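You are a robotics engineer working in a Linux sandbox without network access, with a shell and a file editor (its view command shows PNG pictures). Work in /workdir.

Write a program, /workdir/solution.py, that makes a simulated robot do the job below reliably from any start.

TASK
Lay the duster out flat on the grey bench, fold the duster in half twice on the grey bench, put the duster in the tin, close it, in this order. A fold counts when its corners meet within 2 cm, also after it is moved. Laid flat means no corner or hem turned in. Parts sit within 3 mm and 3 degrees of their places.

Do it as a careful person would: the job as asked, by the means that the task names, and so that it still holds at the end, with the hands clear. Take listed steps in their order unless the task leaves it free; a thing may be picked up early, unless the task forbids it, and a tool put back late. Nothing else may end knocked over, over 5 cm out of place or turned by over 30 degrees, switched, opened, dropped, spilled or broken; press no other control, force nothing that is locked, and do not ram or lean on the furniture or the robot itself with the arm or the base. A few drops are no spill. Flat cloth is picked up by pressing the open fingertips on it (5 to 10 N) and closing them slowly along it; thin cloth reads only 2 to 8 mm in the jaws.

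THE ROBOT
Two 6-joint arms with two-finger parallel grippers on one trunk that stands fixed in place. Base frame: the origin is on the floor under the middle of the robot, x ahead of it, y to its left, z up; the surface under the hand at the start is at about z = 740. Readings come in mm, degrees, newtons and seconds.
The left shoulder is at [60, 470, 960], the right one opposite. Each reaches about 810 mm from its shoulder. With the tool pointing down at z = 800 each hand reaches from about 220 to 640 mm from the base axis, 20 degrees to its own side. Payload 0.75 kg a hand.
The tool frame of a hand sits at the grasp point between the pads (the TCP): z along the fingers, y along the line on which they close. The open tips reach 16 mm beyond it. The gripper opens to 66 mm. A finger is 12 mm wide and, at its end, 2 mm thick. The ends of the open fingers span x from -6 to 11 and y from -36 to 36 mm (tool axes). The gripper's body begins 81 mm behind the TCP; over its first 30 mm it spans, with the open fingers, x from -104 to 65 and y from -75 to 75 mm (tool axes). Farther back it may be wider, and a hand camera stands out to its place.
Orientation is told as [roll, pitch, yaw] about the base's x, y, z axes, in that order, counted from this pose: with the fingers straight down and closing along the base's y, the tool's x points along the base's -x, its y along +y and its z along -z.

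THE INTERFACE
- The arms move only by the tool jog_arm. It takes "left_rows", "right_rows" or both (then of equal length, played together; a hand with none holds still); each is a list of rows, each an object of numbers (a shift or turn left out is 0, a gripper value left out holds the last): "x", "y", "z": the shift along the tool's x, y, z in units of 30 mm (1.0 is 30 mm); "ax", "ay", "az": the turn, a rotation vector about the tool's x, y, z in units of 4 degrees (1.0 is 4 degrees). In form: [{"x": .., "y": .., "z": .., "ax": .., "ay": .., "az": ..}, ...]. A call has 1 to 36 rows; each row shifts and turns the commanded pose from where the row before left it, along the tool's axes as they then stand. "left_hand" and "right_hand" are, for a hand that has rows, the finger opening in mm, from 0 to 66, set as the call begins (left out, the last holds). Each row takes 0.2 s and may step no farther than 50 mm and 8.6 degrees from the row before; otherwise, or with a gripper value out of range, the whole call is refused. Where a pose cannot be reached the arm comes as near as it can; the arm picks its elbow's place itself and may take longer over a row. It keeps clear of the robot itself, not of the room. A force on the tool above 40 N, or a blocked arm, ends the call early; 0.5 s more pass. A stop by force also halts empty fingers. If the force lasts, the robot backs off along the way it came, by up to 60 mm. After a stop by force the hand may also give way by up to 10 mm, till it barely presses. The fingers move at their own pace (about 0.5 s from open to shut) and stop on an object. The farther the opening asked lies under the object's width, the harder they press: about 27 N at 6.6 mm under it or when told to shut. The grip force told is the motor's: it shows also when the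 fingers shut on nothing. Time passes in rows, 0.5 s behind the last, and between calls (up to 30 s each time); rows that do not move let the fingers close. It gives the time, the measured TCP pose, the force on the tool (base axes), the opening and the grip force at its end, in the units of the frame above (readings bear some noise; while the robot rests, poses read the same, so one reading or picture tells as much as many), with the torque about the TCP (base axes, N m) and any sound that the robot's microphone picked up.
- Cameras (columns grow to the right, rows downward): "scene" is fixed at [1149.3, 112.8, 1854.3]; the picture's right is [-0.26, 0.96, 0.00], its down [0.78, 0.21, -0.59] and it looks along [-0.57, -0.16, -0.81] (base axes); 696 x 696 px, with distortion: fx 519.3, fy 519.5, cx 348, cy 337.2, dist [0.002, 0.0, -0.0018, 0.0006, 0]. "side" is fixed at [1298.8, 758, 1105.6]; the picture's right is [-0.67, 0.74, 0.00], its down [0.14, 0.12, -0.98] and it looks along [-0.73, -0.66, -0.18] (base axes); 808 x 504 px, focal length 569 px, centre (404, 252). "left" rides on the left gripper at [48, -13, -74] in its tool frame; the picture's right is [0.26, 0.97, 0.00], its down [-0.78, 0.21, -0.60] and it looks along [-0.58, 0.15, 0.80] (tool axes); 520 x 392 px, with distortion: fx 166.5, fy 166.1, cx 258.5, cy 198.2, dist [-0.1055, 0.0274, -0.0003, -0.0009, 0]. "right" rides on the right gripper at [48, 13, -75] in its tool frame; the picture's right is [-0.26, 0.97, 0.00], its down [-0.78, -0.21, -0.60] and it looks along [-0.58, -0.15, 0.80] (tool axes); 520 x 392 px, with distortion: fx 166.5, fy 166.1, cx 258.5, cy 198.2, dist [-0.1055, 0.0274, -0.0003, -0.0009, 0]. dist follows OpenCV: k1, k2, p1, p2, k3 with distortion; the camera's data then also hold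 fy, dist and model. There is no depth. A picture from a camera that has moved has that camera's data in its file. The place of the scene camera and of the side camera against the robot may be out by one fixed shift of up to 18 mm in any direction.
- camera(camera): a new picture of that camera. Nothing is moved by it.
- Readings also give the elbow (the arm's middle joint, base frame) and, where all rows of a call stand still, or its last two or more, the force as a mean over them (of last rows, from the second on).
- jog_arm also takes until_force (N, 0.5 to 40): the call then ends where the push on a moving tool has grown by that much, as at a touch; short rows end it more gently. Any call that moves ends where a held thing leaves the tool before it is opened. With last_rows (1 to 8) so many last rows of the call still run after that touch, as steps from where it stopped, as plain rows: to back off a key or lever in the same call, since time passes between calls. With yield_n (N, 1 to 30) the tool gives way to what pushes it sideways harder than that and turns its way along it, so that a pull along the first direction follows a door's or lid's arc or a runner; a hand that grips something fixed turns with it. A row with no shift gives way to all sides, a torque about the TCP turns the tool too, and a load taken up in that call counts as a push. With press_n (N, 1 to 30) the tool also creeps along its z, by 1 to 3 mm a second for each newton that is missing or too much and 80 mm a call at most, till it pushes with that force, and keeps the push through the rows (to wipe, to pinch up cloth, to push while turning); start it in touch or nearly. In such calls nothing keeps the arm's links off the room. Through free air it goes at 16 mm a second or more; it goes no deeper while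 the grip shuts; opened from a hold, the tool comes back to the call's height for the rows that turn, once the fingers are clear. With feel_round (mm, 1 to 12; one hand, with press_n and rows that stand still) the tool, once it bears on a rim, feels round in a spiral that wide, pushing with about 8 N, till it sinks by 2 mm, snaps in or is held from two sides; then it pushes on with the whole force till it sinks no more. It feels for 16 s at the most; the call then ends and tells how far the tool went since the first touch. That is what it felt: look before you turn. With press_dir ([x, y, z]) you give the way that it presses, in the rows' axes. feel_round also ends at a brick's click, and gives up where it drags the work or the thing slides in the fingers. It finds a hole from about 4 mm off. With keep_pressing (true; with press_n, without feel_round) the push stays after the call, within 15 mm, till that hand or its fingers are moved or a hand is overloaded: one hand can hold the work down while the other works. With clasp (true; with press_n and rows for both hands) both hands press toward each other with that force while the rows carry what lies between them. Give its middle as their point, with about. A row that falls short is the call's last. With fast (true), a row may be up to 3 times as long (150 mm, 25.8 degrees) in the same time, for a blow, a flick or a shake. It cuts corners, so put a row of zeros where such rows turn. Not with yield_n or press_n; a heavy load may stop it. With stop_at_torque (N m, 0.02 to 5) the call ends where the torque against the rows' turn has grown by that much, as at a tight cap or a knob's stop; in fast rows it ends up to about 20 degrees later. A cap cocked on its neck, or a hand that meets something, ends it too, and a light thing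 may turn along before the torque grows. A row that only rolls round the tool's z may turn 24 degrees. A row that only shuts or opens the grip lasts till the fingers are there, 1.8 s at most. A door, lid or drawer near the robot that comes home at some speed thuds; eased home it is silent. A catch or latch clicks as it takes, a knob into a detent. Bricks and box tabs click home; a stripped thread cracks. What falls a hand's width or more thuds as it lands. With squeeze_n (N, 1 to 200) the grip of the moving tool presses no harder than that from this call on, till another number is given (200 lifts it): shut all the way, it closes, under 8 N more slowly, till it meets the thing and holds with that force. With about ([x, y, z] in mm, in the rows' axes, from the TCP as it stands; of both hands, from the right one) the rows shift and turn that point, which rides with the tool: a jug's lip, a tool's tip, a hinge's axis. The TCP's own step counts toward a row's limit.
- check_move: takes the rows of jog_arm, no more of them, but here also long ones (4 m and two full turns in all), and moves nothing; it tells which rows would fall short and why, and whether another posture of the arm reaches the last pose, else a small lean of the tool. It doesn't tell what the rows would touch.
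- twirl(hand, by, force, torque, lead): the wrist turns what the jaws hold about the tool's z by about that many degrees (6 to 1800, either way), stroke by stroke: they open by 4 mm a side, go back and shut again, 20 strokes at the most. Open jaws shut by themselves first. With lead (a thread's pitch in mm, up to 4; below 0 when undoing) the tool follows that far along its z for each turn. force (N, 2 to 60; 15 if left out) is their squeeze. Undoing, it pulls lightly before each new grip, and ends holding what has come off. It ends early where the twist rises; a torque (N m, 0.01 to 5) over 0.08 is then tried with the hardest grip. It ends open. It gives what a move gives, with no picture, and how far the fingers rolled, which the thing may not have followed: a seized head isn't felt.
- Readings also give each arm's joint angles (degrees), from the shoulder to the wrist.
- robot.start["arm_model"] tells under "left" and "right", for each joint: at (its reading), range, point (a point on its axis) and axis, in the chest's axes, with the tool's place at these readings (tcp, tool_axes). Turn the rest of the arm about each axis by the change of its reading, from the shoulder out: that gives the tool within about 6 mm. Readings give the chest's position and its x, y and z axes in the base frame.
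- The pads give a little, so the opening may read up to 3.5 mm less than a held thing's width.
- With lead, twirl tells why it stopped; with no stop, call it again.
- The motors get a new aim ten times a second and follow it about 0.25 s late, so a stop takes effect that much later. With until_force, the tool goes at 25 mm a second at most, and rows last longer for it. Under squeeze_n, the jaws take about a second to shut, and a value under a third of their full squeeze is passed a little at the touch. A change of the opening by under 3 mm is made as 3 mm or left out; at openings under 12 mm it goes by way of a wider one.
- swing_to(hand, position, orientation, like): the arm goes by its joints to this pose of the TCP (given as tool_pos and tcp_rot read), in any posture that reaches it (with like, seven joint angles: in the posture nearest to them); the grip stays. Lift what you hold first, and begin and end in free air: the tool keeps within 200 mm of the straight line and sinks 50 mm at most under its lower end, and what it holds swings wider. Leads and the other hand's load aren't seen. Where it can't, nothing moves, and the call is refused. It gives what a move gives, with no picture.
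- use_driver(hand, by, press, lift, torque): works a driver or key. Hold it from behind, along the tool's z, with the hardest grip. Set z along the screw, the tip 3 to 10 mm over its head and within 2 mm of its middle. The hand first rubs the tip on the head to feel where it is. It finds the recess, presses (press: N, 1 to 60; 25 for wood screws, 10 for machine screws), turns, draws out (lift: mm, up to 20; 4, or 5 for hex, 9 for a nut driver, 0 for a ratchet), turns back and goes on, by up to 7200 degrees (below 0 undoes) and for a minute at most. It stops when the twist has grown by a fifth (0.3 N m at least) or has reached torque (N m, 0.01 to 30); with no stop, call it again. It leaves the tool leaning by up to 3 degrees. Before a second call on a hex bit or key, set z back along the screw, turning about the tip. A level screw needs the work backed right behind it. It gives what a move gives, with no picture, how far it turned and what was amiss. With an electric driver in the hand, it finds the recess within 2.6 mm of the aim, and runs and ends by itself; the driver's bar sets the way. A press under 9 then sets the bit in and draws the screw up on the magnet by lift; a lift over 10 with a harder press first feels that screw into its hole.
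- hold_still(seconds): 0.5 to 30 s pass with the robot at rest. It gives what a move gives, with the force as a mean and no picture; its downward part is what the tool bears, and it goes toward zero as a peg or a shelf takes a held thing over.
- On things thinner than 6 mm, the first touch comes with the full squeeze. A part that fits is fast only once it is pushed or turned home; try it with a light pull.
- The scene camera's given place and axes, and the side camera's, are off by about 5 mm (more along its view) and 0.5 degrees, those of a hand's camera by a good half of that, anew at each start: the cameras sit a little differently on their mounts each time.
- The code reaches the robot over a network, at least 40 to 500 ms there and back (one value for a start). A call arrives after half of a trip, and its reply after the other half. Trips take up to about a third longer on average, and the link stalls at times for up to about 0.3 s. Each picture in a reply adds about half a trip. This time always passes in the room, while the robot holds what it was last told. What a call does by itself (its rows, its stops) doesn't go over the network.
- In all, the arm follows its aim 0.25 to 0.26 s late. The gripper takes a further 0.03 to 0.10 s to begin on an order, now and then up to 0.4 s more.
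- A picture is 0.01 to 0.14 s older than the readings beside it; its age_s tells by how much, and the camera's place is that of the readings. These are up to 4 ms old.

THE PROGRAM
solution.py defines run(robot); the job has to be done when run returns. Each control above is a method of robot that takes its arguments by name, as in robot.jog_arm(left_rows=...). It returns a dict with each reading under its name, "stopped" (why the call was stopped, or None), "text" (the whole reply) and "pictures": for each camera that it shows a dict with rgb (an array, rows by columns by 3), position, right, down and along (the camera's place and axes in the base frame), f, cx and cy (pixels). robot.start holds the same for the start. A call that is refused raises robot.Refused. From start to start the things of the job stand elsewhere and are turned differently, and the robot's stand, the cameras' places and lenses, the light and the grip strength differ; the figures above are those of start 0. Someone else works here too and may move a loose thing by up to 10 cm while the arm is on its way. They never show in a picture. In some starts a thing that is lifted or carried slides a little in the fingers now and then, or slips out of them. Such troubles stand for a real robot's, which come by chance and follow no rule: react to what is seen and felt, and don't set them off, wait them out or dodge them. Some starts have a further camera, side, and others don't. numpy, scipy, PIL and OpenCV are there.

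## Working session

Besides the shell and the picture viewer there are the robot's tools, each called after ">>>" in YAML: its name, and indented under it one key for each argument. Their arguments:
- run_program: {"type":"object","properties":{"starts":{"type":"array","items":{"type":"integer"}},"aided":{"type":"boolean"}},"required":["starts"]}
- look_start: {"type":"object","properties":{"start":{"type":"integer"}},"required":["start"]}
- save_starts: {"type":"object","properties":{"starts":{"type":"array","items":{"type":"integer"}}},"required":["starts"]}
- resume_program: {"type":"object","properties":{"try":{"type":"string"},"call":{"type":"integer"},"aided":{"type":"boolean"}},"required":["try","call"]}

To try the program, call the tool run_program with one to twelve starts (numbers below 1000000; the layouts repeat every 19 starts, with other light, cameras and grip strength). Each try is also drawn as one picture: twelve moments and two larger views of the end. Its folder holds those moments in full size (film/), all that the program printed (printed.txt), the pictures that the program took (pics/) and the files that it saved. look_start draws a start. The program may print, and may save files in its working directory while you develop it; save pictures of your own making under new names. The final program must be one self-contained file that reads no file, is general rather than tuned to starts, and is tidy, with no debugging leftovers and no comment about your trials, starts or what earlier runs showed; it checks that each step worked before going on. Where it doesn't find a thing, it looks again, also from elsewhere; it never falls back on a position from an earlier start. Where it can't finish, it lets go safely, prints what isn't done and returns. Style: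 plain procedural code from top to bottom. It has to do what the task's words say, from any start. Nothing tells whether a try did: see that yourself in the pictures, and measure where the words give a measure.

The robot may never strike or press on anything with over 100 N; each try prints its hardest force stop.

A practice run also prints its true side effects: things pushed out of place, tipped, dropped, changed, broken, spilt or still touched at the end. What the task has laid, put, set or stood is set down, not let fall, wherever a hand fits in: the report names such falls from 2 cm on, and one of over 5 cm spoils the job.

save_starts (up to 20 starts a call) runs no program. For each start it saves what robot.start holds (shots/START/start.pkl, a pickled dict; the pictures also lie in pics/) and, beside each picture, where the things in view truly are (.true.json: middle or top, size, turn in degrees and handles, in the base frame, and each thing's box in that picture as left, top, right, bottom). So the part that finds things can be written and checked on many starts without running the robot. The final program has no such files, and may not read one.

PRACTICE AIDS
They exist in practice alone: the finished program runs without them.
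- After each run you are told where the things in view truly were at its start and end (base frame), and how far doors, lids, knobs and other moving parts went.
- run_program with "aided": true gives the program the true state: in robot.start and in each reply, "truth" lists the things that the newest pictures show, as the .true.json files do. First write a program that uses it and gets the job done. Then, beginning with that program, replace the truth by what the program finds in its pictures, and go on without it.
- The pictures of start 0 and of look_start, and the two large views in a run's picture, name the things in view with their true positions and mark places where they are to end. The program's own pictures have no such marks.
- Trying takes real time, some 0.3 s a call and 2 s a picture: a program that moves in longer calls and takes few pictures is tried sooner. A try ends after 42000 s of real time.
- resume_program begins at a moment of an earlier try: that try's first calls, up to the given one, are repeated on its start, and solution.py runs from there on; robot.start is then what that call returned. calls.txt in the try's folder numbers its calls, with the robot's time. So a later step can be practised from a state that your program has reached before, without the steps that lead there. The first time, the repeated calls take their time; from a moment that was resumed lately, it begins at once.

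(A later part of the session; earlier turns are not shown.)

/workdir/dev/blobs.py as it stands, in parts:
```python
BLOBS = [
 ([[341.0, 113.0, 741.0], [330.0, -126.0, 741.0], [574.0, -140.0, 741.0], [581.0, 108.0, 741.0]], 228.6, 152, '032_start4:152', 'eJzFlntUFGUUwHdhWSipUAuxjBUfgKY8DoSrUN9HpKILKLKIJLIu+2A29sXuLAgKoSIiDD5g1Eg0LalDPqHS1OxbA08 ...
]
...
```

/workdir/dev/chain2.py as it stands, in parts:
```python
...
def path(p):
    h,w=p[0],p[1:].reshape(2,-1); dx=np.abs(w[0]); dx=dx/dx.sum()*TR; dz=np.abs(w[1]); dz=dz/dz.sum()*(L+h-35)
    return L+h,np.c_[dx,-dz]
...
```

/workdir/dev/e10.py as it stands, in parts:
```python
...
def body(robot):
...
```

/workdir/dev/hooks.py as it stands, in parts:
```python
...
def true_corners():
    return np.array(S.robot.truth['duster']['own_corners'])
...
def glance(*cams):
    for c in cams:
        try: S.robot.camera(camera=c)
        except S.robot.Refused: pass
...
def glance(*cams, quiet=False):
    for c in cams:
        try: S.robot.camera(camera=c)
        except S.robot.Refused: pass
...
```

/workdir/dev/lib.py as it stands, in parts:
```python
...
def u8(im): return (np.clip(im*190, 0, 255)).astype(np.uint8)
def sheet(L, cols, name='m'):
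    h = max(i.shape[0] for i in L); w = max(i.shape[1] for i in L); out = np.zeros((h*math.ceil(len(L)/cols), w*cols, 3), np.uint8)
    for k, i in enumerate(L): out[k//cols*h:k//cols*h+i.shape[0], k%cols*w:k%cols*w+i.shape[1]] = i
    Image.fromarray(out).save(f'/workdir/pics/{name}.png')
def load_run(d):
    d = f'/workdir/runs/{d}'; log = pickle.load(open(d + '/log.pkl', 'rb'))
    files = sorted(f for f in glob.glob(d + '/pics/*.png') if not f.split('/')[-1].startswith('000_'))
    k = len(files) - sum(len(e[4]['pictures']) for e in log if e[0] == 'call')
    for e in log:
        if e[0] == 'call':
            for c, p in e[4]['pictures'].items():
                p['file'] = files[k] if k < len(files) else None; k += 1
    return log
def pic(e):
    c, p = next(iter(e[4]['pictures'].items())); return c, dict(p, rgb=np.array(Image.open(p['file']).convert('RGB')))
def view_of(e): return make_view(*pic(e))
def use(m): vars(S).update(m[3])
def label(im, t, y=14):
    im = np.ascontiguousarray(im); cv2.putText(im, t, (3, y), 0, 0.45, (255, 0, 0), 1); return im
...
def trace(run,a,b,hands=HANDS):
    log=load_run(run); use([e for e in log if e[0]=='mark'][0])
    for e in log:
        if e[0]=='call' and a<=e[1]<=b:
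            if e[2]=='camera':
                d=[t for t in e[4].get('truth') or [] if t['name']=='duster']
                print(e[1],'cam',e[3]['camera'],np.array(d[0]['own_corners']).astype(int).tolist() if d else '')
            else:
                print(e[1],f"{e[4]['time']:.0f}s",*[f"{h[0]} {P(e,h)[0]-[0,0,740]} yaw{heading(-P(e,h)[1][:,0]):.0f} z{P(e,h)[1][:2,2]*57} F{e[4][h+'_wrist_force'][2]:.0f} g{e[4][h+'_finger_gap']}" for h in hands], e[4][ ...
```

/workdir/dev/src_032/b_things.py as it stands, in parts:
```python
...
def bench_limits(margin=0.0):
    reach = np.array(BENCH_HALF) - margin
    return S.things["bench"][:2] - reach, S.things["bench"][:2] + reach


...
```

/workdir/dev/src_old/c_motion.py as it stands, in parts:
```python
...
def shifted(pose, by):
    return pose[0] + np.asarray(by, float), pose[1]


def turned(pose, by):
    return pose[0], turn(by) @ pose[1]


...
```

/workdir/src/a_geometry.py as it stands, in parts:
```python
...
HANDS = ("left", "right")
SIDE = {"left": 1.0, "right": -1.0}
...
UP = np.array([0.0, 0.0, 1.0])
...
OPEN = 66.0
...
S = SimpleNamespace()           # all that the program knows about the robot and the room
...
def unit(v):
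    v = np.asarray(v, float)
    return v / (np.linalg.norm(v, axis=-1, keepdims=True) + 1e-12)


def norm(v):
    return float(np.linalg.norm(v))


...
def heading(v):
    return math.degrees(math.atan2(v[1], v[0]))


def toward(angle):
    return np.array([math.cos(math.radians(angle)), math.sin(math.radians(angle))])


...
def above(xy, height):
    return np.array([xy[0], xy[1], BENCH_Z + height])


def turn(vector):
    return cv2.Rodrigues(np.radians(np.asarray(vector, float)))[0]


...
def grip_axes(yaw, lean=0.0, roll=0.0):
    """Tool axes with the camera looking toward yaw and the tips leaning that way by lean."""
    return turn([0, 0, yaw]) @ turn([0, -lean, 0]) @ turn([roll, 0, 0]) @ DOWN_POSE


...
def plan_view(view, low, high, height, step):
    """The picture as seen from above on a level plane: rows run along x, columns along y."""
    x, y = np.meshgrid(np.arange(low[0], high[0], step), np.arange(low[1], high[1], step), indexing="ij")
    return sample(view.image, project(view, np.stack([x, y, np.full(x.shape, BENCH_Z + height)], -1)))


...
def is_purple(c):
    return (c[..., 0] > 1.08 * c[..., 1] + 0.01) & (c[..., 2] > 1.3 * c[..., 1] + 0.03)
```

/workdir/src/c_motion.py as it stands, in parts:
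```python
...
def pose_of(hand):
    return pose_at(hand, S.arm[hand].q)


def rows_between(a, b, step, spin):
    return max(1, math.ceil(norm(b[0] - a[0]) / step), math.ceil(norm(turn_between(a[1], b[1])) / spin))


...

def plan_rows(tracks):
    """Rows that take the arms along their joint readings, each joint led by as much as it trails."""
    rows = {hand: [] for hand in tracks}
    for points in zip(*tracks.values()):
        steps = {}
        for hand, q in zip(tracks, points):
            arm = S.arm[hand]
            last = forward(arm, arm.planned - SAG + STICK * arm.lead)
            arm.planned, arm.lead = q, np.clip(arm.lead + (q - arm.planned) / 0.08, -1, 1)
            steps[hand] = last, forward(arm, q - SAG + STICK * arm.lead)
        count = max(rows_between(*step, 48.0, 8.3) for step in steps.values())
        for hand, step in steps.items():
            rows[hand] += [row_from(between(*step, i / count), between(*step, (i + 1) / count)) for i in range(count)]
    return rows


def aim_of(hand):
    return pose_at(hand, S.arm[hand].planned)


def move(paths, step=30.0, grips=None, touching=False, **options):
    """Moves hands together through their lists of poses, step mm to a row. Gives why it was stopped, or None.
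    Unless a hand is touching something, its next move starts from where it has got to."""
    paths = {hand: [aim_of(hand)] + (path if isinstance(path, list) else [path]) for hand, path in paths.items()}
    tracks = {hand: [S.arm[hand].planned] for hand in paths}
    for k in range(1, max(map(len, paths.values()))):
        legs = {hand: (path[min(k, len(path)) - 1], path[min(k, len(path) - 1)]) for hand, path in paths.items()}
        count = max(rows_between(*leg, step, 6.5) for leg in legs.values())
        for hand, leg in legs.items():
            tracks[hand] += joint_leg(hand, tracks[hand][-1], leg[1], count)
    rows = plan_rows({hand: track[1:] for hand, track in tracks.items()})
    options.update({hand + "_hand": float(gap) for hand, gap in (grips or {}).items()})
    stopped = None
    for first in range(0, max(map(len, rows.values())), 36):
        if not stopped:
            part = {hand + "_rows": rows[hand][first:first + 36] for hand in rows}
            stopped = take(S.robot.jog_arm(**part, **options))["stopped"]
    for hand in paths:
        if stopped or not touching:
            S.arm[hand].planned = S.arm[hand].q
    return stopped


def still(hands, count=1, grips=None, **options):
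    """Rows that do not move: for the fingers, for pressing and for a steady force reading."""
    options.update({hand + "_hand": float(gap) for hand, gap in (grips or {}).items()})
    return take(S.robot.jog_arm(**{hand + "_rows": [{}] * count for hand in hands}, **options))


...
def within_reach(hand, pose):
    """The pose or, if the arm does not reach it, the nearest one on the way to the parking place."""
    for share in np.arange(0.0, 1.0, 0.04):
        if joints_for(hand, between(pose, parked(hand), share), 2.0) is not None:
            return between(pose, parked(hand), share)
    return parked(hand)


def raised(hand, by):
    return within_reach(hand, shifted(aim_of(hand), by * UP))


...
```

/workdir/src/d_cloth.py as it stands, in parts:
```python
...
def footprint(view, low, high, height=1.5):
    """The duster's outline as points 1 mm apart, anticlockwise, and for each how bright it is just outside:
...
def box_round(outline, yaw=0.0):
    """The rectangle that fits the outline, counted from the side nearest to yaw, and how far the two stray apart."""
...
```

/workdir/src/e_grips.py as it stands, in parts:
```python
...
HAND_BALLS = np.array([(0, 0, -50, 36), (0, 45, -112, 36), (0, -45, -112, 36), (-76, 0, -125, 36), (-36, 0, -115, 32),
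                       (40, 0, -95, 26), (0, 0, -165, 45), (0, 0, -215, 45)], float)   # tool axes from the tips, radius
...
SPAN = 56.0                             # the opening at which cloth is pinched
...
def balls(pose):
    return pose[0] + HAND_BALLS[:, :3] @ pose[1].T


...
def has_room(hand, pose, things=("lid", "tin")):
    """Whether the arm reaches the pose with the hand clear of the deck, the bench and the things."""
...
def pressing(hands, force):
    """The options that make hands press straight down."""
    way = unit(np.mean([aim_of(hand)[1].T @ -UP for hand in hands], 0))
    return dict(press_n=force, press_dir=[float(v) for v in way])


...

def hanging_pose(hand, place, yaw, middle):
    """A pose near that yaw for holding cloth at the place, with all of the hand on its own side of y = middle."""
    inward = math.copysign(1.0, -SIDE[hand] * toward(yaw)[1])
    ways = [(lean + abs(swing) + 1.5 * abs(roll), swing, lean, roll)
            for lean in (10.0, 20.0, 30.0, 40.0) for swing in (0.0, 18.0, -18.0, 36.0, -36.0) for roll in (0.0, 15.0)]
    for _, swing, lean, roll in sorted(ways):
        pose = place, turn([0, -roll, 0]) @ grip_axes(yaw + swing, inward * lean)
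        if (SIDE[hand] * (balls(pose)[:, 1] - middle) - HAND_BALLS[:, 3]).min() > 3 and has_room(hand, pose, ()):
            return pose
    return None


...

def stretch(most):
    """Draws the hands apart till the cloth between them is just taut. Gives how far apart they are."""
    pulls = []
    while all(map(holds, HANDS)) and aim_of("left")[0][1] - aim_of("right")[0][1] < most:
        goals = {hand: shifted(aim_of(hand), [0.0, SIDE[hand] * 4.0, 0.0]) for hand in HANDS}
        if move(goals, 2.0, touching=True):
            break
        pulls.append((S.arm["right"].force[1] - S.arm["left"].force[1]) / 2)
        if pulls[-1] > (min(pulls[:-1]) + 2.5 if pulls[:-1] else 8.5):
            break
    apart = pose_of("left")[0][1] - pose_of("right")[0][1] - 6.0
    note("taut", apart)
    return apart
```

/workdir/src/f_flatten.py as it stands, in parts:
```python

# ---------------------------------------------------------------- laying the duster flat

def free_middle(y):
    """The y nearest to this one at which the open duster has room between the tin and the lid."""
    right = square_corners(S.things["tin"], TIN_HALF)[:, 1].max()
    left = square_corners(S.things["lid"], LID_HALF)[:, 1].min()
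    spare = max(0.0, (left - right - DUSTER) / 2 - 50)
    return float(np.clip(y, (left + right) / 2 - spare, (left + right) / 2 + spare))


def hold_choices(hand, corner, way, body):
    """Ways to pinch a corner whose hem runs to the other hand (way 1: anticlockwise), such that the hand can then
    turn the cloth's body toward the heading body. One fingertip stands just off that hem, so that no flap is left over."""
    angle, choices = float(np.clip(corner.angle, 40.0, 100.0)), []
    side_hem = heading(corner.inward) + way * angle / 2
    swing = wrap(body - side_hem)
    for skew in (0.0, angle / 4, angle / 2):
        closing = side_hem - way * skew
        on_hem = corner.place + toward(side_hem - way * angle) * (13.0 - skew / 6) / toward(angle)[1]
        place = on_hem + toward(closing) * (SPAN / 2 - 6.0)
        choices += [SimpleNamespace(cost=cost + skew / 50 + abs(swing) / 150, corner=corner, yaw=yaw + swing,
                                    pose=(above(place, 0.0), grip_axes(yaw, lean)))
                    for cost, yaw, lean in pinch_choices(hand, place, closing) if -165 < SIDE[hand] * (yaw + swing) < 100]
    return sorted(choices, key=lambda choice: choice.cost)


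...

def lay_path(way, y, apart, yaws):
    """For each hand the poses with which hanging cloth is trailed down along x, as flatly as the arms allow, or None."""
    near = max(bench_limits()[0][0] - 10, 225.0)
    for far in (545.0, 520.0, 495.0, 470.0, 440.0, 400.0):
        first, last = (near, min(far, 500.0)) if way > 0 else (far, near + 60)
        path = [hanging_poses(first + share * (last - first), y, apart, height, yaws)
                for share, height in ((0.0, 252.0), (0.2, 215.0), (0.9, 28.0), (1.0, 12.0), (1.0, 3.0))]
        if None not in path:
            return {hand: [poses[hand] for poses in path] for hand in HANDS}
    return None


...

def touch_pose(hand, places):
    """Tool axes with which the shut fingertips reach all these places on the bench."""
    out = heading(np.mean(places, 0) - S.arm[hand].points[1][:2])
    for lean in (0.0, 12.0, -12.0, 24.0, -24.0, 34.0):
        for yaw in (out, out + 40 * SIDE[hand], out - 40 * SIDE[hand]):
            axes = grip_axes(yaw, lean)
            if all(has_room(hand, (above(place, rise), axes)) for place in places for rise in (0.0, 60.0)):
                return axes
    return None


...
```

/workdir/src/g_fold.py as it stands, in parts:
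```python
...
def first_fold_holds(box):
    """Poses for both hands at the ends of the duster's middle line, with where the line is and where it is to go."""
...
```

View /workdir/pics/m.png

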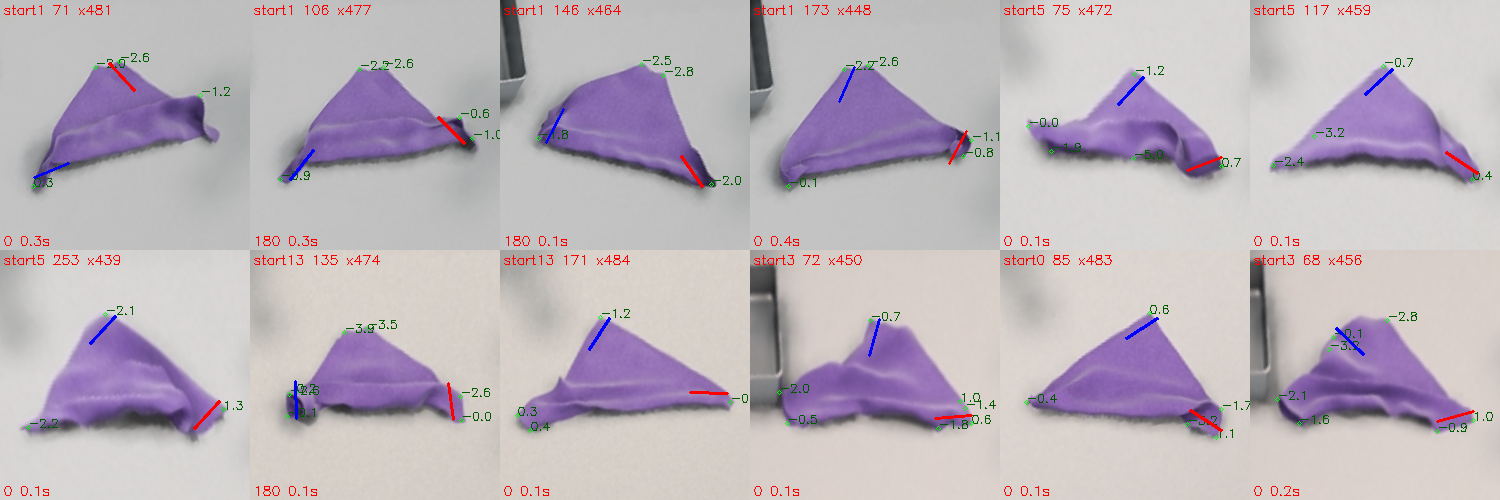

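```bash
cd /workdir; cp -r src dev/src_035; python3 - <<'E'
import re
def sub(f, a, b):
    s=open(f).read(); assert s.count(a)==1,(f,a,s.count(a)); open(f,'w').write(s.replace(a,b))
def cut(f, a, b, new):
    s=open(f).read(); i=s.index(a); j=s.index(b,i); open(f,'w').write(s[:i]+new+s[j:])
c='src/c_motion.py'
sub(c,'def plan_rows(tracks):','def plan_rows(tracks, pace):')
sub(c,'rows_between(*step, 48.0, 8.3)','rows_between(*step, pace * 48.0, pace * 8.3)')
sub(c,'''    tracks = {hand: [S.arm[hand].planned] for hand in paths}
''','''    tracks, pace = {hand: [S.arm[hand].planned] for hand in paths}, 3.0 if options.get("fast") else 1.0
''')
sub(c,'rows_between(*leg, step, 6.5)','rows_between(*leg, step, pace * 6.5)')
sub(c,'tracks.items()})\n    options','tracks.items()}, pace)\n    options')
e='src/e_grips.py'
cut(e,'def hanging_pose(','def stretch(','''def hanging_path(hand, places, yaw, middle):
    """Poses near that yaw, all turned alike, for carrying cloth through the places with the hand on its own side of y = middle."""
    inward = math.copysign(1.0, -SIDE[hand] * toward(yaw)[1])
    ways = [(lean + 1.5 * abs(swing) + 2 * abs(roll), swing, lean, roll) for lean in (0.0, 10.0, 20.0, 30.0, 40.0)
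            for swing in (0.0, 18.0, -18.0, 36.0, -36.0) for roll in (0.0, 15.0)]
    for _, swing, lean, roll in sorted(ways):
        poses = [(place, turn([0, -roll, 0]) @ grip_axes(yaw + swing, inward * lean)) for place in places]
        aside = SIDE[hand] * (balls(poses[0])[:, 1] - middle) - HAND_BALLS[:, 3]
        if aside.min() > 3 and all(has_room(hand, pose, ()) for pose in poses):
            return poses
    return None


def hanging_paths(points, y, apart, yaws):
    """For both hands, so far apart along y, the poses at the points (x, height); or None."""
    paths = {hand: hanging_path(hand, [above((x, y + SIDE[hand] * apart / 2), height) for x, height in points], yaws[hand], y)
             for hand in HANDS}
    return None if None in paths.values() else paths


''')
f='src/f_flatten.py'
sub(f,'''# ---------------------------------------------------------------- laying the duster flat

''','''# ---------------------------------------------------------------- laying the duster flat

PLEAT = 46.0                            # how far from the held hem the pleat is raised
SWOOP = ((0.0, 235.0), (0.0, 188.0), (0.55, 152.0), (0.82, 92.0), (0.93, 64.0), (1.0, 36.0), (0.94, 3.0))  # share of the way, height


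''')
sub(f,'turn the cloth\'s body toward the heading body. One fingertip stands just off that hem, so that no flap is left over."""','turn the cloth\'s body toward the heading body. A flap stays outside the jaws, by which the pleat is later drawn out."""')
sub(f,'toward(closing) * (SPAN / 2 - 6.0)','toward(closing) * PLEAT')
cut(f,'def lay_path(','def touch_pose(','''def lay_paths(way, y, apart, yaws):
    """For each hand the poses with which hanging cloth is trailed down along x, as far as the arms allow; or None."""
    near = max(bench_limits()[0][0] - 10, 228.0)
    for short in (0.0, 15.0, 30.0, 50.0, 75.0, 105.0):
        first, last = (near + short / 3, near + 235 - short / 2) if way > 0 else (545.0 - short, 320.0 - short / 3)
        paths = hanging_paths([(first + share * (last - first), height) for share, height in SWOOP], y, apart, yaws)
        if paths is not None:
            return paths
    return None


def unpinch(way):
    """Lets go of the pleats, sets the front fingertips on the flap and draws it on till the pleats are out."""
    still(HANDS, 2, {hand: 30.0 for hand in HANDS})
    glance(*HANDS)
    poses = {}
    for hand in HANDS:
        place, axes = aim_of(hand)
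        ahead = unit(axes[:, 1] * [1, 1, 0]) * np.sign(way * axes[0, 1])
        dip = 7.0 + math.degrees(math.asin(axes[2, 1])) * np.sign(way * axes[0, 1])
        poses[hand] = turned((above(pose_of(hand)[0] - 22.0 * ahead, 6.0), axes), np.cross(UP, ahead) * dip)
    move({hand: [within_reach(hand, shifted(pose, rise * UP)) for rise in (10.0, 10.0, 0.0)] for hand, pose in poses.items()},
         6.0, {hand: OPEN for hand in HANDS}, touching=True)
    still(HANDS, 4, **pressing(HANDS, 4.0))
    glance(*HANDS)
    move({hand: within_reach(hand, shifted(aim_of(hand), [way * 52.0, SIDE[hand] * 5.0, 0.0])) for hand in HANDS}, 9.0,
         touching=True, **pressing(HANDS, 4.0))
    move({hand: raised(hand, 60.0) for hand in HANDS}, 15.0)


def spread(body, grips):
    """With a corner in each hand: lifts the duster, draws its hem taut and lays it down, trailing behind the hands.
    They set off so quickly that the lower hem lands pointing back. Tells whether it could."""
    way, y, yaws = -toward(body)[0], free_middle(0.0), {hand: grips[hand].yaw for hand in HANDS}
    apart = norm((pose_of("left")[0] - pose_of("right")[0])[:2])
    hang = hanging_paths([(370.0 - 70.0 * way, 245.0)], y, apart, yaws)
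    if hang is None:
        note("no hang", yaws, apart)
        return False
    move({hand: [raised(hand, 90.0)] + hang[hand] for hand in HANDS}, 24.0)
    paths = lay_paths(way, y, stretch(330.0), yaws)
    if paths is None:
        note("no path", yaws, apart)
        return False
    move({hand: path[:2] + path[1:2] * 3 for hand, path in paths.items()}, 16.0)
    note("lay", paths["left"][0][0][0], paths["left"][-1][0][0], *tell_heights())
    move({hand: path[2:-1] for hand, path in paths.items()}, 140.0, fast=True)
    glance("side")
    move({hand: path[-1] for hand, path in paths.items()}, 9.0)
    unpinch(way)
    return True


''')
E
cat >> dev/hooks.py <<'E'
def tell_heights():
    glance('side', 'scene')
    return (np.sort(true_corners()[:, 2] - 740).round().astype(int),) if 'duster' in S.robot.truth else ()
E
python3 - <<'E'
exec(open('/workdir/dev/lib.py').read())
def note(*a,**k): pass
for run in ('036_start0','036_start17'):
  log=load_run(run); use([e for e in log if e[0]=='mark' and e[2]=='see'][0])
  for way in (1,-1):
    for y in (0,-40,40):
      for yaws in ({'left':-90,'right':90},{'left':90,'right':-90}):
        out=[]
        for apart in (130,222,290):
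            t=time.time(); p=lay_paths(way,y,apart,yaws)
            out.append('None' if p is None else f"{p['left'][0][0][0]:.0f}>{p['left'][-2][0][0]:.0f} "+' '.join(f"{heading(-p[h][0][1][:,0]):.0f}/{p[h][0][1][1,2]*57:.0f}/{p[h][0][1][0,2]*57:.0f}" for h in HANDS)+f' {time.time()-t:.1f}s')
        print(way,y,yaws['left'],' | '.join(out))
  print([ (x,first_fold_holds(np.array([x,0,0,245,245.])) is not None) for x in range(260,560,30)])
E
```

```text
1 0 -90 228>463 -90/-28/0 90/28/0 0.0s | 228>463 -90/-10/0 90/10/0 0.0s | 228>463 -90/0/0 90/0/0 0.0s
1 0 90 228>463 90/-10/-0 -90/10/-0 0.0s | 228>463 90/0/0 -90/0/0 0.0s | 228>463 90/0/0 -90/0/0 0.0s
1 -40 -90 228>463 -90/-28/0 90/28/0 0.0s | 228>463 -90/-10/0 90/10/0 0.0s | 228>463 -90/0/0 90/0/0 0.0s
1 -40 90 228>463 90/-10/-0 -90/10/-0 0.0s | 228>463 90/0/0 -90/0/0 0.0s | 228>463 90/0/0 -90/0/0 0.0s
1 40 -90 228>463 -90/-28/0 90/28/0 0.0s | 228>463 -90/-10/0 90/10/0 0.0s | 228>463 -90/0/0 90/0/0 0.0s
1 40 90 228>463 90/-10/-0 -90/10/-0 0.0s | 228>463 90/0/0 -90/0/0 0.0s | 228>463 90/0/0 -90/0/0 0.0s
-1 0 -90 545>320 -90/-37/0 90/37/0 0.0s | 545>320 -90/-28/0 90/28/0 0.0s | 545>320 -90/-19/0 90/19/0 0.0s
-1 0 90 545>320 90/-28/-0 -90/28/-0 0.0s | 545>320 90/-19/-0 -90/19/-0 0.0s | 545>320 90/-19/-0 -90/19/-0 0.0s
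-1 -40 -90 545>320 -90/-37/0 90/28/0 0.0s | 545>320 -90/-28/0 90/19/0 0.0s | 545>320 -90/-28/0 90/10/0 0.0s
-1 -40 90 545>320 90/-37/-0 -90/19/-0 0.0s | 545>320 90/-28/-0 -90/10/-0 0.0s | 545>320 90/-19/-0 -90/10/-0 0.0s
-1 40 -90 545>320 -90/-28/0 90/37/0 0.0s | 545>320 -90/-19/0 90/28/0 0.0s | 545>320 -90/-10/0 90/28/0 0.0s
-1 40 90 545>320 90/-19/-0 -90/37/-0 0.0s | 545>320 90/-10/-0 -90/28/-0 0.0s | 545>320 90/-10/-0 -90/19/-0 0.0s
[(260, False), (290, True), (320, True), (350, True), (380, True), (410, True), (440, True), (470, True), (500, True), (530, True)]
1 0 -90 228>463 -90/-28/0 90/28/0 0.0s | 228>463 -90/-10/0 90/10/0 0.0s | 228>463 -90/0/0 90/0/0 0.0s
1 0 90 228>463 90/-10/-0 -90/10/-0 0.0s | 228>463 90/0/0 -90/0/0 0.0s | 228>463 90/0/0 -90/0/0 0.0s
1 -40 -90 228>463 -90/-28/0 90/28/0 0.0s | 228>463 -90/-10/0 90/10/0 0.0s | 228>463 -90/0/0 90/0/0 0.0s
1 -40 90 228>463 90/-10/-0 -90/10/-0 0.0s | 228>463 90/0/0 -90/0/0 0.0s | 228>463 90/0/0 -90/0/0 0.0s
1 40 -90 228>463 -90/-28/0 90/28/0 0.0s | 228>463 -90/-10/0 90/10/0 0.0s | 228>463 -90/0/0 90/0/0 0.0s
1 40 90 228>463 90/-10/-0 -90/10/-0 0.0s | 228>463 90/0/0 -90/0/0 0.0s | 228>463 90/0/0 -90/0/0 0.0s
-1 0 -90 545>320 -90/-37/0 90/37/0 0.0s | 545>320 -90/-28/0 90/28/0 0.0s | 545>320 -90/-19/0 90/19/0 0.0s
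-1 0 90 545>320 90/-28/-0 -90/28/-0 0.0s | 545>320 90/-19/-0 -90/19/-0 0.0s | 545>320 90/-19/-0 -90/19/-0 0.0s
-1 -40 -90 545>320 -90/-37/0 90/28/0 0.0s | 545>320 -90/-28/0 90/19/0 0.0s | 545>320 -90/-28/0 90/10/0 0.0s
-1 -40 90 545>320 90/-37/-0 -90/19/-0 0.0s | 545>320 90/-28/-0 -90/10/-0 0.0s | 545>320 90/-19/-0 -90/10/-0 0.0s
-1 40 -90 545>320 -90/-28/0 90/37/0 0.0s | 545>320 -90/-19/0 90/28/0 0.0s | 545>320 -90/-10/0 90/28/0 0.0s
-1 40 90 545>320 90/-19/-0 -90/37/-0 0.0s | 545>320 90/-10/-0 -90/28/-0 0.0s | 545>320 90/-10/-0 -90/19/-0 0.0s
[(260, False), (290, True), (320, True), (350, True), (380, True), (410, True), (440, True), (470, True), (500, True), (530, True)]
```

```bash
cd /workdir; python3 - <<'E'
s=open('src/f_flatten.py').read()
a=s.index('    near = max(bench_limits()[0][0] - 10, 228.0)'); b=s.index('        paths = hanging_paths([(first')
s=s[:a]+'''    edge = max(bench_limits()[0][0], 220.0)
    for short in (0.0, 15.0, 30.0, 50.0, 75.0, 105.0):
        first, last = (230.0 + short / 3, 465.0 - short / 2) if way > 0 else (edge + 305.0 - short, edge + 85.0 - short / 3)
'''+s[b:]
open('src/f_flatten.py','w').write(s)
exec(open('/workdir/dev/lib.py').read())
L=[]
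for run in ['035_start9','035_start12','035_start14','035_start17','035_start18','032_start2','032_start4','032_start6','032_start8','032_start10']:
    log=load_run(run); use([e for e in log if e[0]=='mark'][0])
    ms=[e for e in log if e[0]=='mark' and e[2]=='fold2']
    for m in ms[:1]:
        r=[e[2] for e in log if e[0]=='say' and e[1]<=m[1] and 'ridge' in e[2]][-1:]; print(run,r)
        c=[e for e in log if e[0]=='call' and e[2]=='camera' and e[1]<=m[1] and e[3]['camera']=='left'][-1]
        use(m); v=view_of(c); ctr=np.array(m[4]['duster']['centre'][:2],float)
        L.append(label(u8(plan_view(v,ctr-125,ctr+124.9,1.5,1.0)),f'{run} {c[1]}'))
        c=[e for e in log if e[0]=='call' and e[2]=='camera' and e[1]>=m[1]-1 and e[3]['camera']=='side'][0]
        _,p=pic(c); rgb=p['rgb']; mk=cv2.morphologyEx(is_purple(cv2.blur(rgb,(3,3)).astype(np.float32)/180).astype(np.uint8),cv2.MORPH_OPEN,np.ones((3,3))); n,lab,stt,cen=cv2.connectedComponentsWithStats(mk); k=1+stt[1:,4].argmax(); x,y=cen[k].astype(int)
        L.append(cv2.resize(rgb[max(0,y-55):y+55,max(0,x-55):x+55],(250,250),interpolation=cv2.INTER_CUBIC))
        s2=[e for e in log if e[0]=='mark' and e[2]=='see' and e[1]>m[1]][0]; c=[x for x in log if x[0]=='call' and x[1]<=s2[1] and 'scene' in x[4]['pictures']][-1]
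        use(s2); v=view_of(c); ctr=np.array(s2[4]['duster']['centre'][:2],float); im=label(u8(plan_view(v,ctr-125,ctr+124.9,1.5,1.0)),f'{c[1]}')
        off=S.things['tin'][:2]-s2[4]['tin']['centre'][:2]
        for k,p in enumerate(np.array(s2[4]['duster']['own_corners'])): cv2.circle(im,tuple(map(int,(p[:2]+off-ctr+125)[::-1])),2,(255,0,0),1)
        L.append(im)
sheet(L,6)
E
```

```text
035_start9 ['[134 190s] ridge [344.   36.7  -0.6 119.4 165. ] 166.5 [  4   6 160 162 166 168]']
035_start12 ['[135 204s] ridge [345.8  40.2   3.5 124.2 151.9] 157.6 [  2   9 137 139 146 148]']
035_start14 ['[160 241s] ridge [356.7  39.3   1.3 121.9 152.8] 156.5 [  1   2 145 146 147 148]']
035_start17 ['[171 259s] ridge [352.1  36.8  -3.3 122.5 160.6] 163.4 [  4   6 152 155 157 160]']
035_start18 ['[210 324s] ridge [356.8  44.7   1.5 120.  162.8] 165.3 [  3   3 160 161 162 163]']
032_start2 ['[196 321s] ridge [387.7  39.6   1.8 123.1 183.4] [  2   2 200 202 202 204]']
032_start6 ['[351 562s] ridge [386.8  39.5   5.9 121.5 177. ] [  2   2 201 201 201 201]']
032_start8 ['[307 493s] ridge [377.3  42.6   7.7 117.6 197.1] [  1   4 235 235 235 235]']
032_start10 ['[206 359s] ridge [386.8  36.3   3.3 122.2 177.9] [  1   3 199 200 200 201]']
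```

View /workdir/pics/m.png

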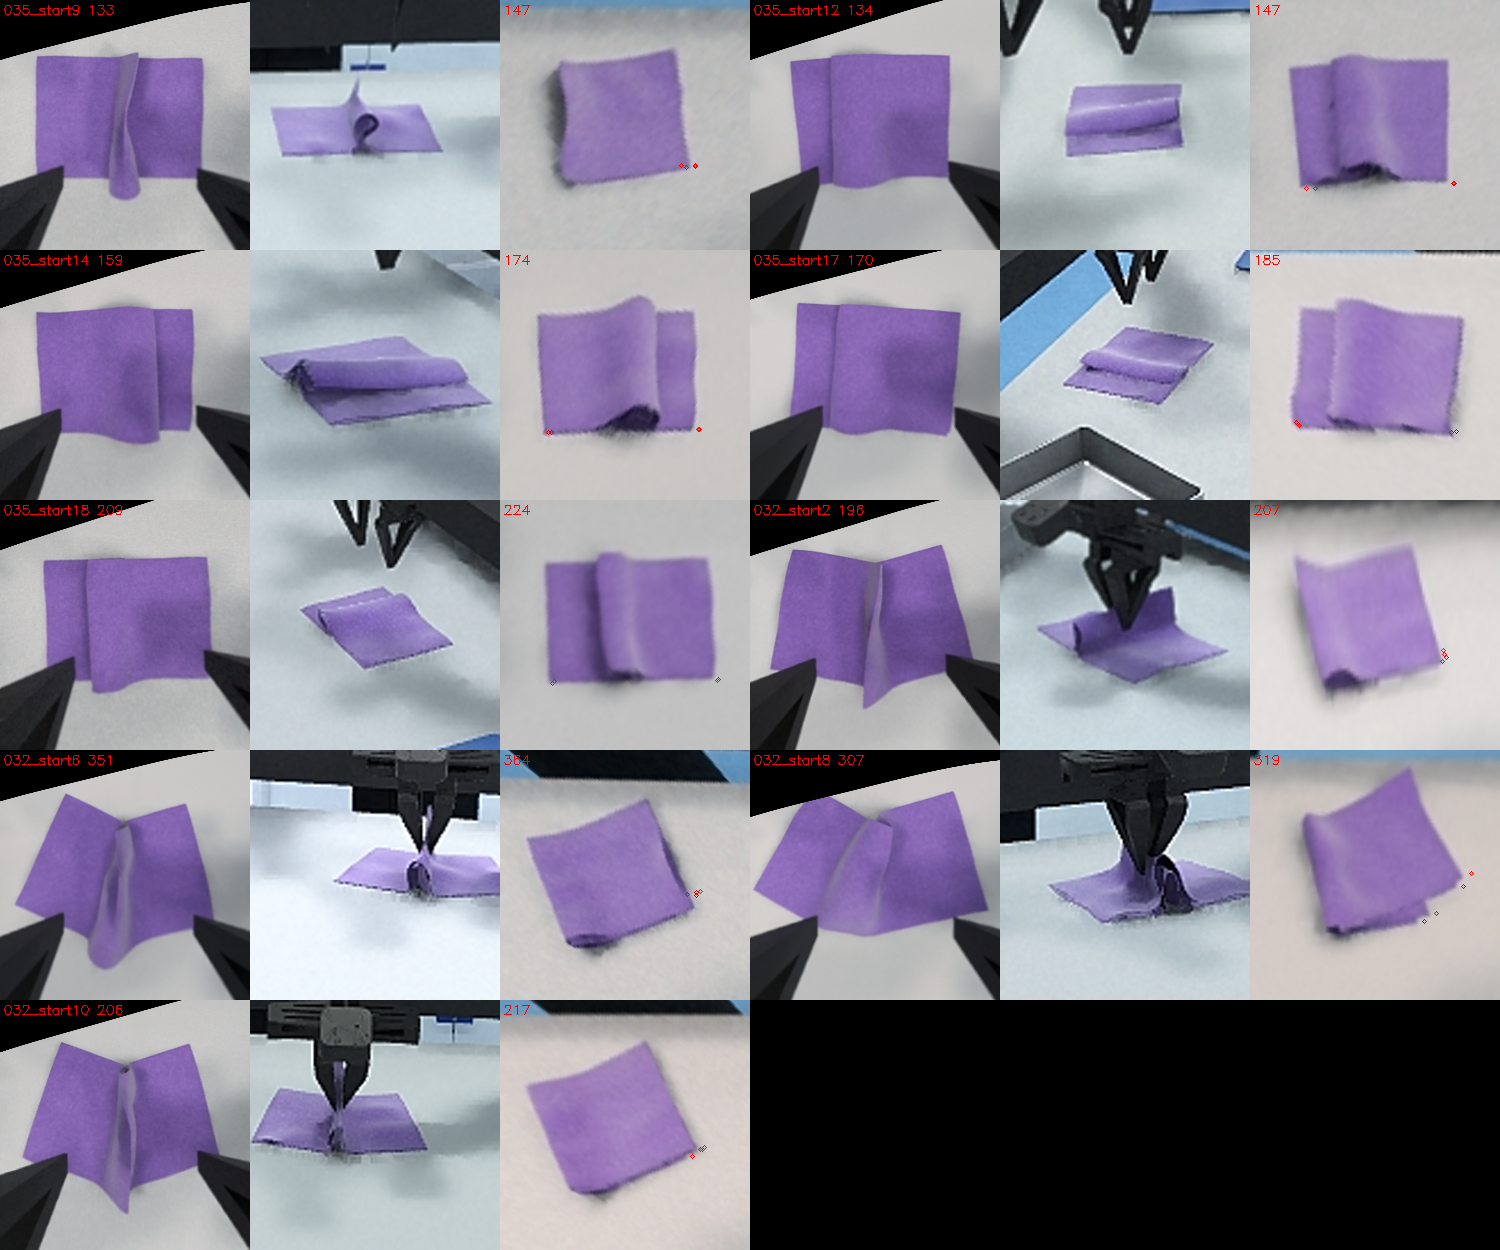

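```bash
cd /workdir; cat > dev/flats.py <<'E'
exec(open('/workdir/dev/lib.py').read())
R=[]
for r in sys.argv[1:]:
  for d in sorted(glob.glob(f'/workdir/runs/{r}*')):
    log=load_run(d.split('/')[-1])
    for e in log:
        if e[0]=='mark' and e[2]=='see' and e[4] and (e[4]['duster']['lies_open']>=0.9 or e[4]['duster']['lies_open']<0.33 and e[1]>100):
            use(e); c=[x for x in log if x[0]=='call' and x[1]<=e[1] and x[4]['pictures']][-1]
            if 'scene' not in c[4]['pictures']: continue
            v=view_of(c); o=footprint(v,*bench_limits(-30.))[0]
            if o is None: continue
            box,stray=box_round(o); D=e[4]['duster']; C=np.array(D['own_corners']); sides=np.linalg.norm(C-np.roll(C,1,0),axis=1); a=cv2.contourArea(o.astype(np.float32))
            if D['lies_open']<0.33:
                m=np.linalg.norm(C[:,None]-C[None],axis=2).max()
                if m<60: print('packet',d[-11:],e[1],box[3:],np.array(cv2.minAreaRect(o.astype(np.float32))[1]),f'stray {stray:.0f} area {a/120**2:.2f} corners {m:.0f}')
            elif min(box[3:])>222: R.append((stray,f"{d[-11:]} {e[1]} {box[3:].round().astype(int)} s{stray:.0f} a{a/240**2:.2f} | {D['lies_open']} side {sides.min():.0f} z {C[:,2].max()-740:.0f} top {D['top_z']-740:.0f}"))
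for s,t in sorted(R):
    if s<19: print(t)
E
python3 dev/flats.py 032 035 036
```

```text
packet 032_start10 217 [115.9 126.4] [125.4 129.8] stray 11 area 1.02 corners 15
packet /032_start2 207 [112.7 115.7] [127.7 118.5] stray 14 area 0.91 corners 11
packet /032_start6 364 [116.  126.7] [124.1 129.1] stray 11 area 1.02 corners 13
packet /032_start6 391 [120.9 103.3] [111.5 125.3] stray 7 area 0.86 corners 11
packet /035_start9 147 [114.6 115.6] [118.2 127.7] stray 25 area 0.90 corners 14
packet /035_start9 153 [114.4 115.3] [118.  126.6] stray 28 area 0.90 corners 14
/032_start8 262 [235 237] s3 a0.97 | 1.0 side 245 z 6 top 6
/032_start7 82 [239 241] s3 a1.00 | 1.0 side 246 z 1 top 3
035_start18 159 [239 241] s4 a1.00 | 1.0 side 245 z 1 top 4
035_start14 122 [238 240] s4 a0.99 | 1.0 side 242 z 1 top 6
/032_start8 247 [233 237] s4 a0.96 | 1.0 side 243 z 6 top 6
/032_start8 237 [230 234] s5 a0.94 | 0.99 side 241 z 5 top 11
/032_start2 136 [232 236] s5 a0.96 | 1.0 side 242 z 1 top 9
035_start12 82 [237 240] s5 a0.99 | 1.0 side 239 z 1 top 10
/032_start2 146 [237 239] s5 a0.99 | 1.0 side 246 z 1 top 5
035_start17 139 [232 236] s5 a0.95 | 1.0 side 244 z 3 top 4
/032_start4 152 [236 238] s5 a0.98 | 0.99 side 239 z 1 top 7
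/032_start8 160 [235 238] s6 a0.97 | 1.0 side 241 z 5 top 8
/035_start9 88 [235 237] s6 a0.96 | 1.0 side 240 z 3 top 6
035_start17 227 [232 238] s6 a0.96 | 1.0 side 240 z 8 top 8
/036_start7 73 [236 239] s6 a0.98 | 1.0 side 241 z 1 top 10
/036_start8 120 [234 238] s6 a0.96 | 1.0 side 237 z 1 top 11
032_start10 163 [235 237] s7 a0.96 | 1.0 side 241 z 8 top 8
035_start14 250 [233 238] s7 a0.96 | 1.0 side 237 z 1 top 9
/035_start3 335 [229 236] s8 a0.94 | 0.97 side 224 z 7 top 20
/032_start6 302 [235 238] s8 a0.97 | 1.0 side 242 z 5 top 7
036_start16 84 [237 235] s8 a0.97 | 0.98 side 236 z 11 top 11
035_start17 356 [233 237] s8 a0.96 | 1.0 side 233 z 15 top 15
/035_start9 389 [234 237] s8 a0.96 | 1.0 side 236 z 15 top 15
/035_start9 309 [225 234] s9 a0.92 | 0.96 side 216 z 5 top 19
/035_start9 299 [225 236] s10 a0.93 | 0.97 side 222 z 4 top 19
/032_start7 67 [231 237] s10 a0.96 | 0.97 side 238 z 1 top 13
/035_start3 355 [230 236] s10 a0.95 | 1.0 side 238 z 7 top 11
035_start17 389 [235 237] s10 a0.96 | 1.0 side 234 z 15 top 15
035_start17 417 [230 236] s10 a0.94 | 0.98 side 234 z 15 top 15
/035_start3 345 [231 233] s11 a0.93 | 0.98 side 231 z 3 top 15
/035_start0 169 [233 234] s11 a0.94 | 0.95 side 219 z 7 top 12
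035_start14 112 [235 240] s11 a0.98 | 1.0 side 236 z 1 top 8
/032_start0 235 [228 238] s12 a0.94 | 0.97 side 205 z 4 top 20
/035_start0 196 [231 238] s12 a0.94 | 0.97 side 214 z 10 top 19
/032_start2 126 [225 234] s12 a0.93 | 0.96 side 232 z 1 top 11
035_start12 72 [236 237] s12 a0.96 | 0.99 side 230 z 1 top 13
/035_start9 73 [230 230] s12 a0.91 | 0.95 side 218 z 2 top 19
/032_start6 292 [234 237] s12 a0.96 | 1.0 side 239 z 5 top 9
035_start18 109 [223 235] s13 a0.90 | 0.92 side 208 z 1 top 27
/032_start0 216 [227 239] s13 a0.94 | 0.97 side 202 z 4 top 20
/035_start9 289 [231 237] s14 a0.94 | 0.98 side 224 z 5 top 19
/032_start7 307 [233 236] s14 a0.96 | 0.99 side 216 z 1 top 6
035_start16 393 [236 236] s14 a0.97 | 0.99 side 211 z 6 top 15
032_start10 117 [223 236] s14 a0.91 | 0.96 side 207 z 1 top 20
/032_start7 297 [234 237] s14 a0.97 | 0.99 side 217 z 1 top 6
/032_start7 348 [236 237] s15 a0.97 | 0.98 side 217 z 2 top 6
/032_start0 198 [223 237] s15 a0.90 | 0.94 side 196 z 2 top 20
/036_start7 125 [225 232] s16 a0.90 | 0.94 side 233 z 12 top 12
/035_start3 325 [223 234] s16 a0.88 | 0.91 side 199 z 8 top 18
035_start18 140 [228 232] s17 a0.90 | 0.95 side 203 z 1 top 21
/036_start0 204 [223 234] s17 a0.89 | 0.93 side 205 z 19 top 19
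/032_start7 338 [235 236] s18 a0.95 | 0.97 side 212 z 2 top 8
/036_start6 166 [236 237] s18 a0.97 | 1.0 side 235 z 21 top 21
/036_start7 102 [238 239] s18 a0.97 | 1.0 side 238 z 21 top 21
/032_start3 121 [224 233] s19 a0.89 | 0.94 side 208 z 2 top 19
```

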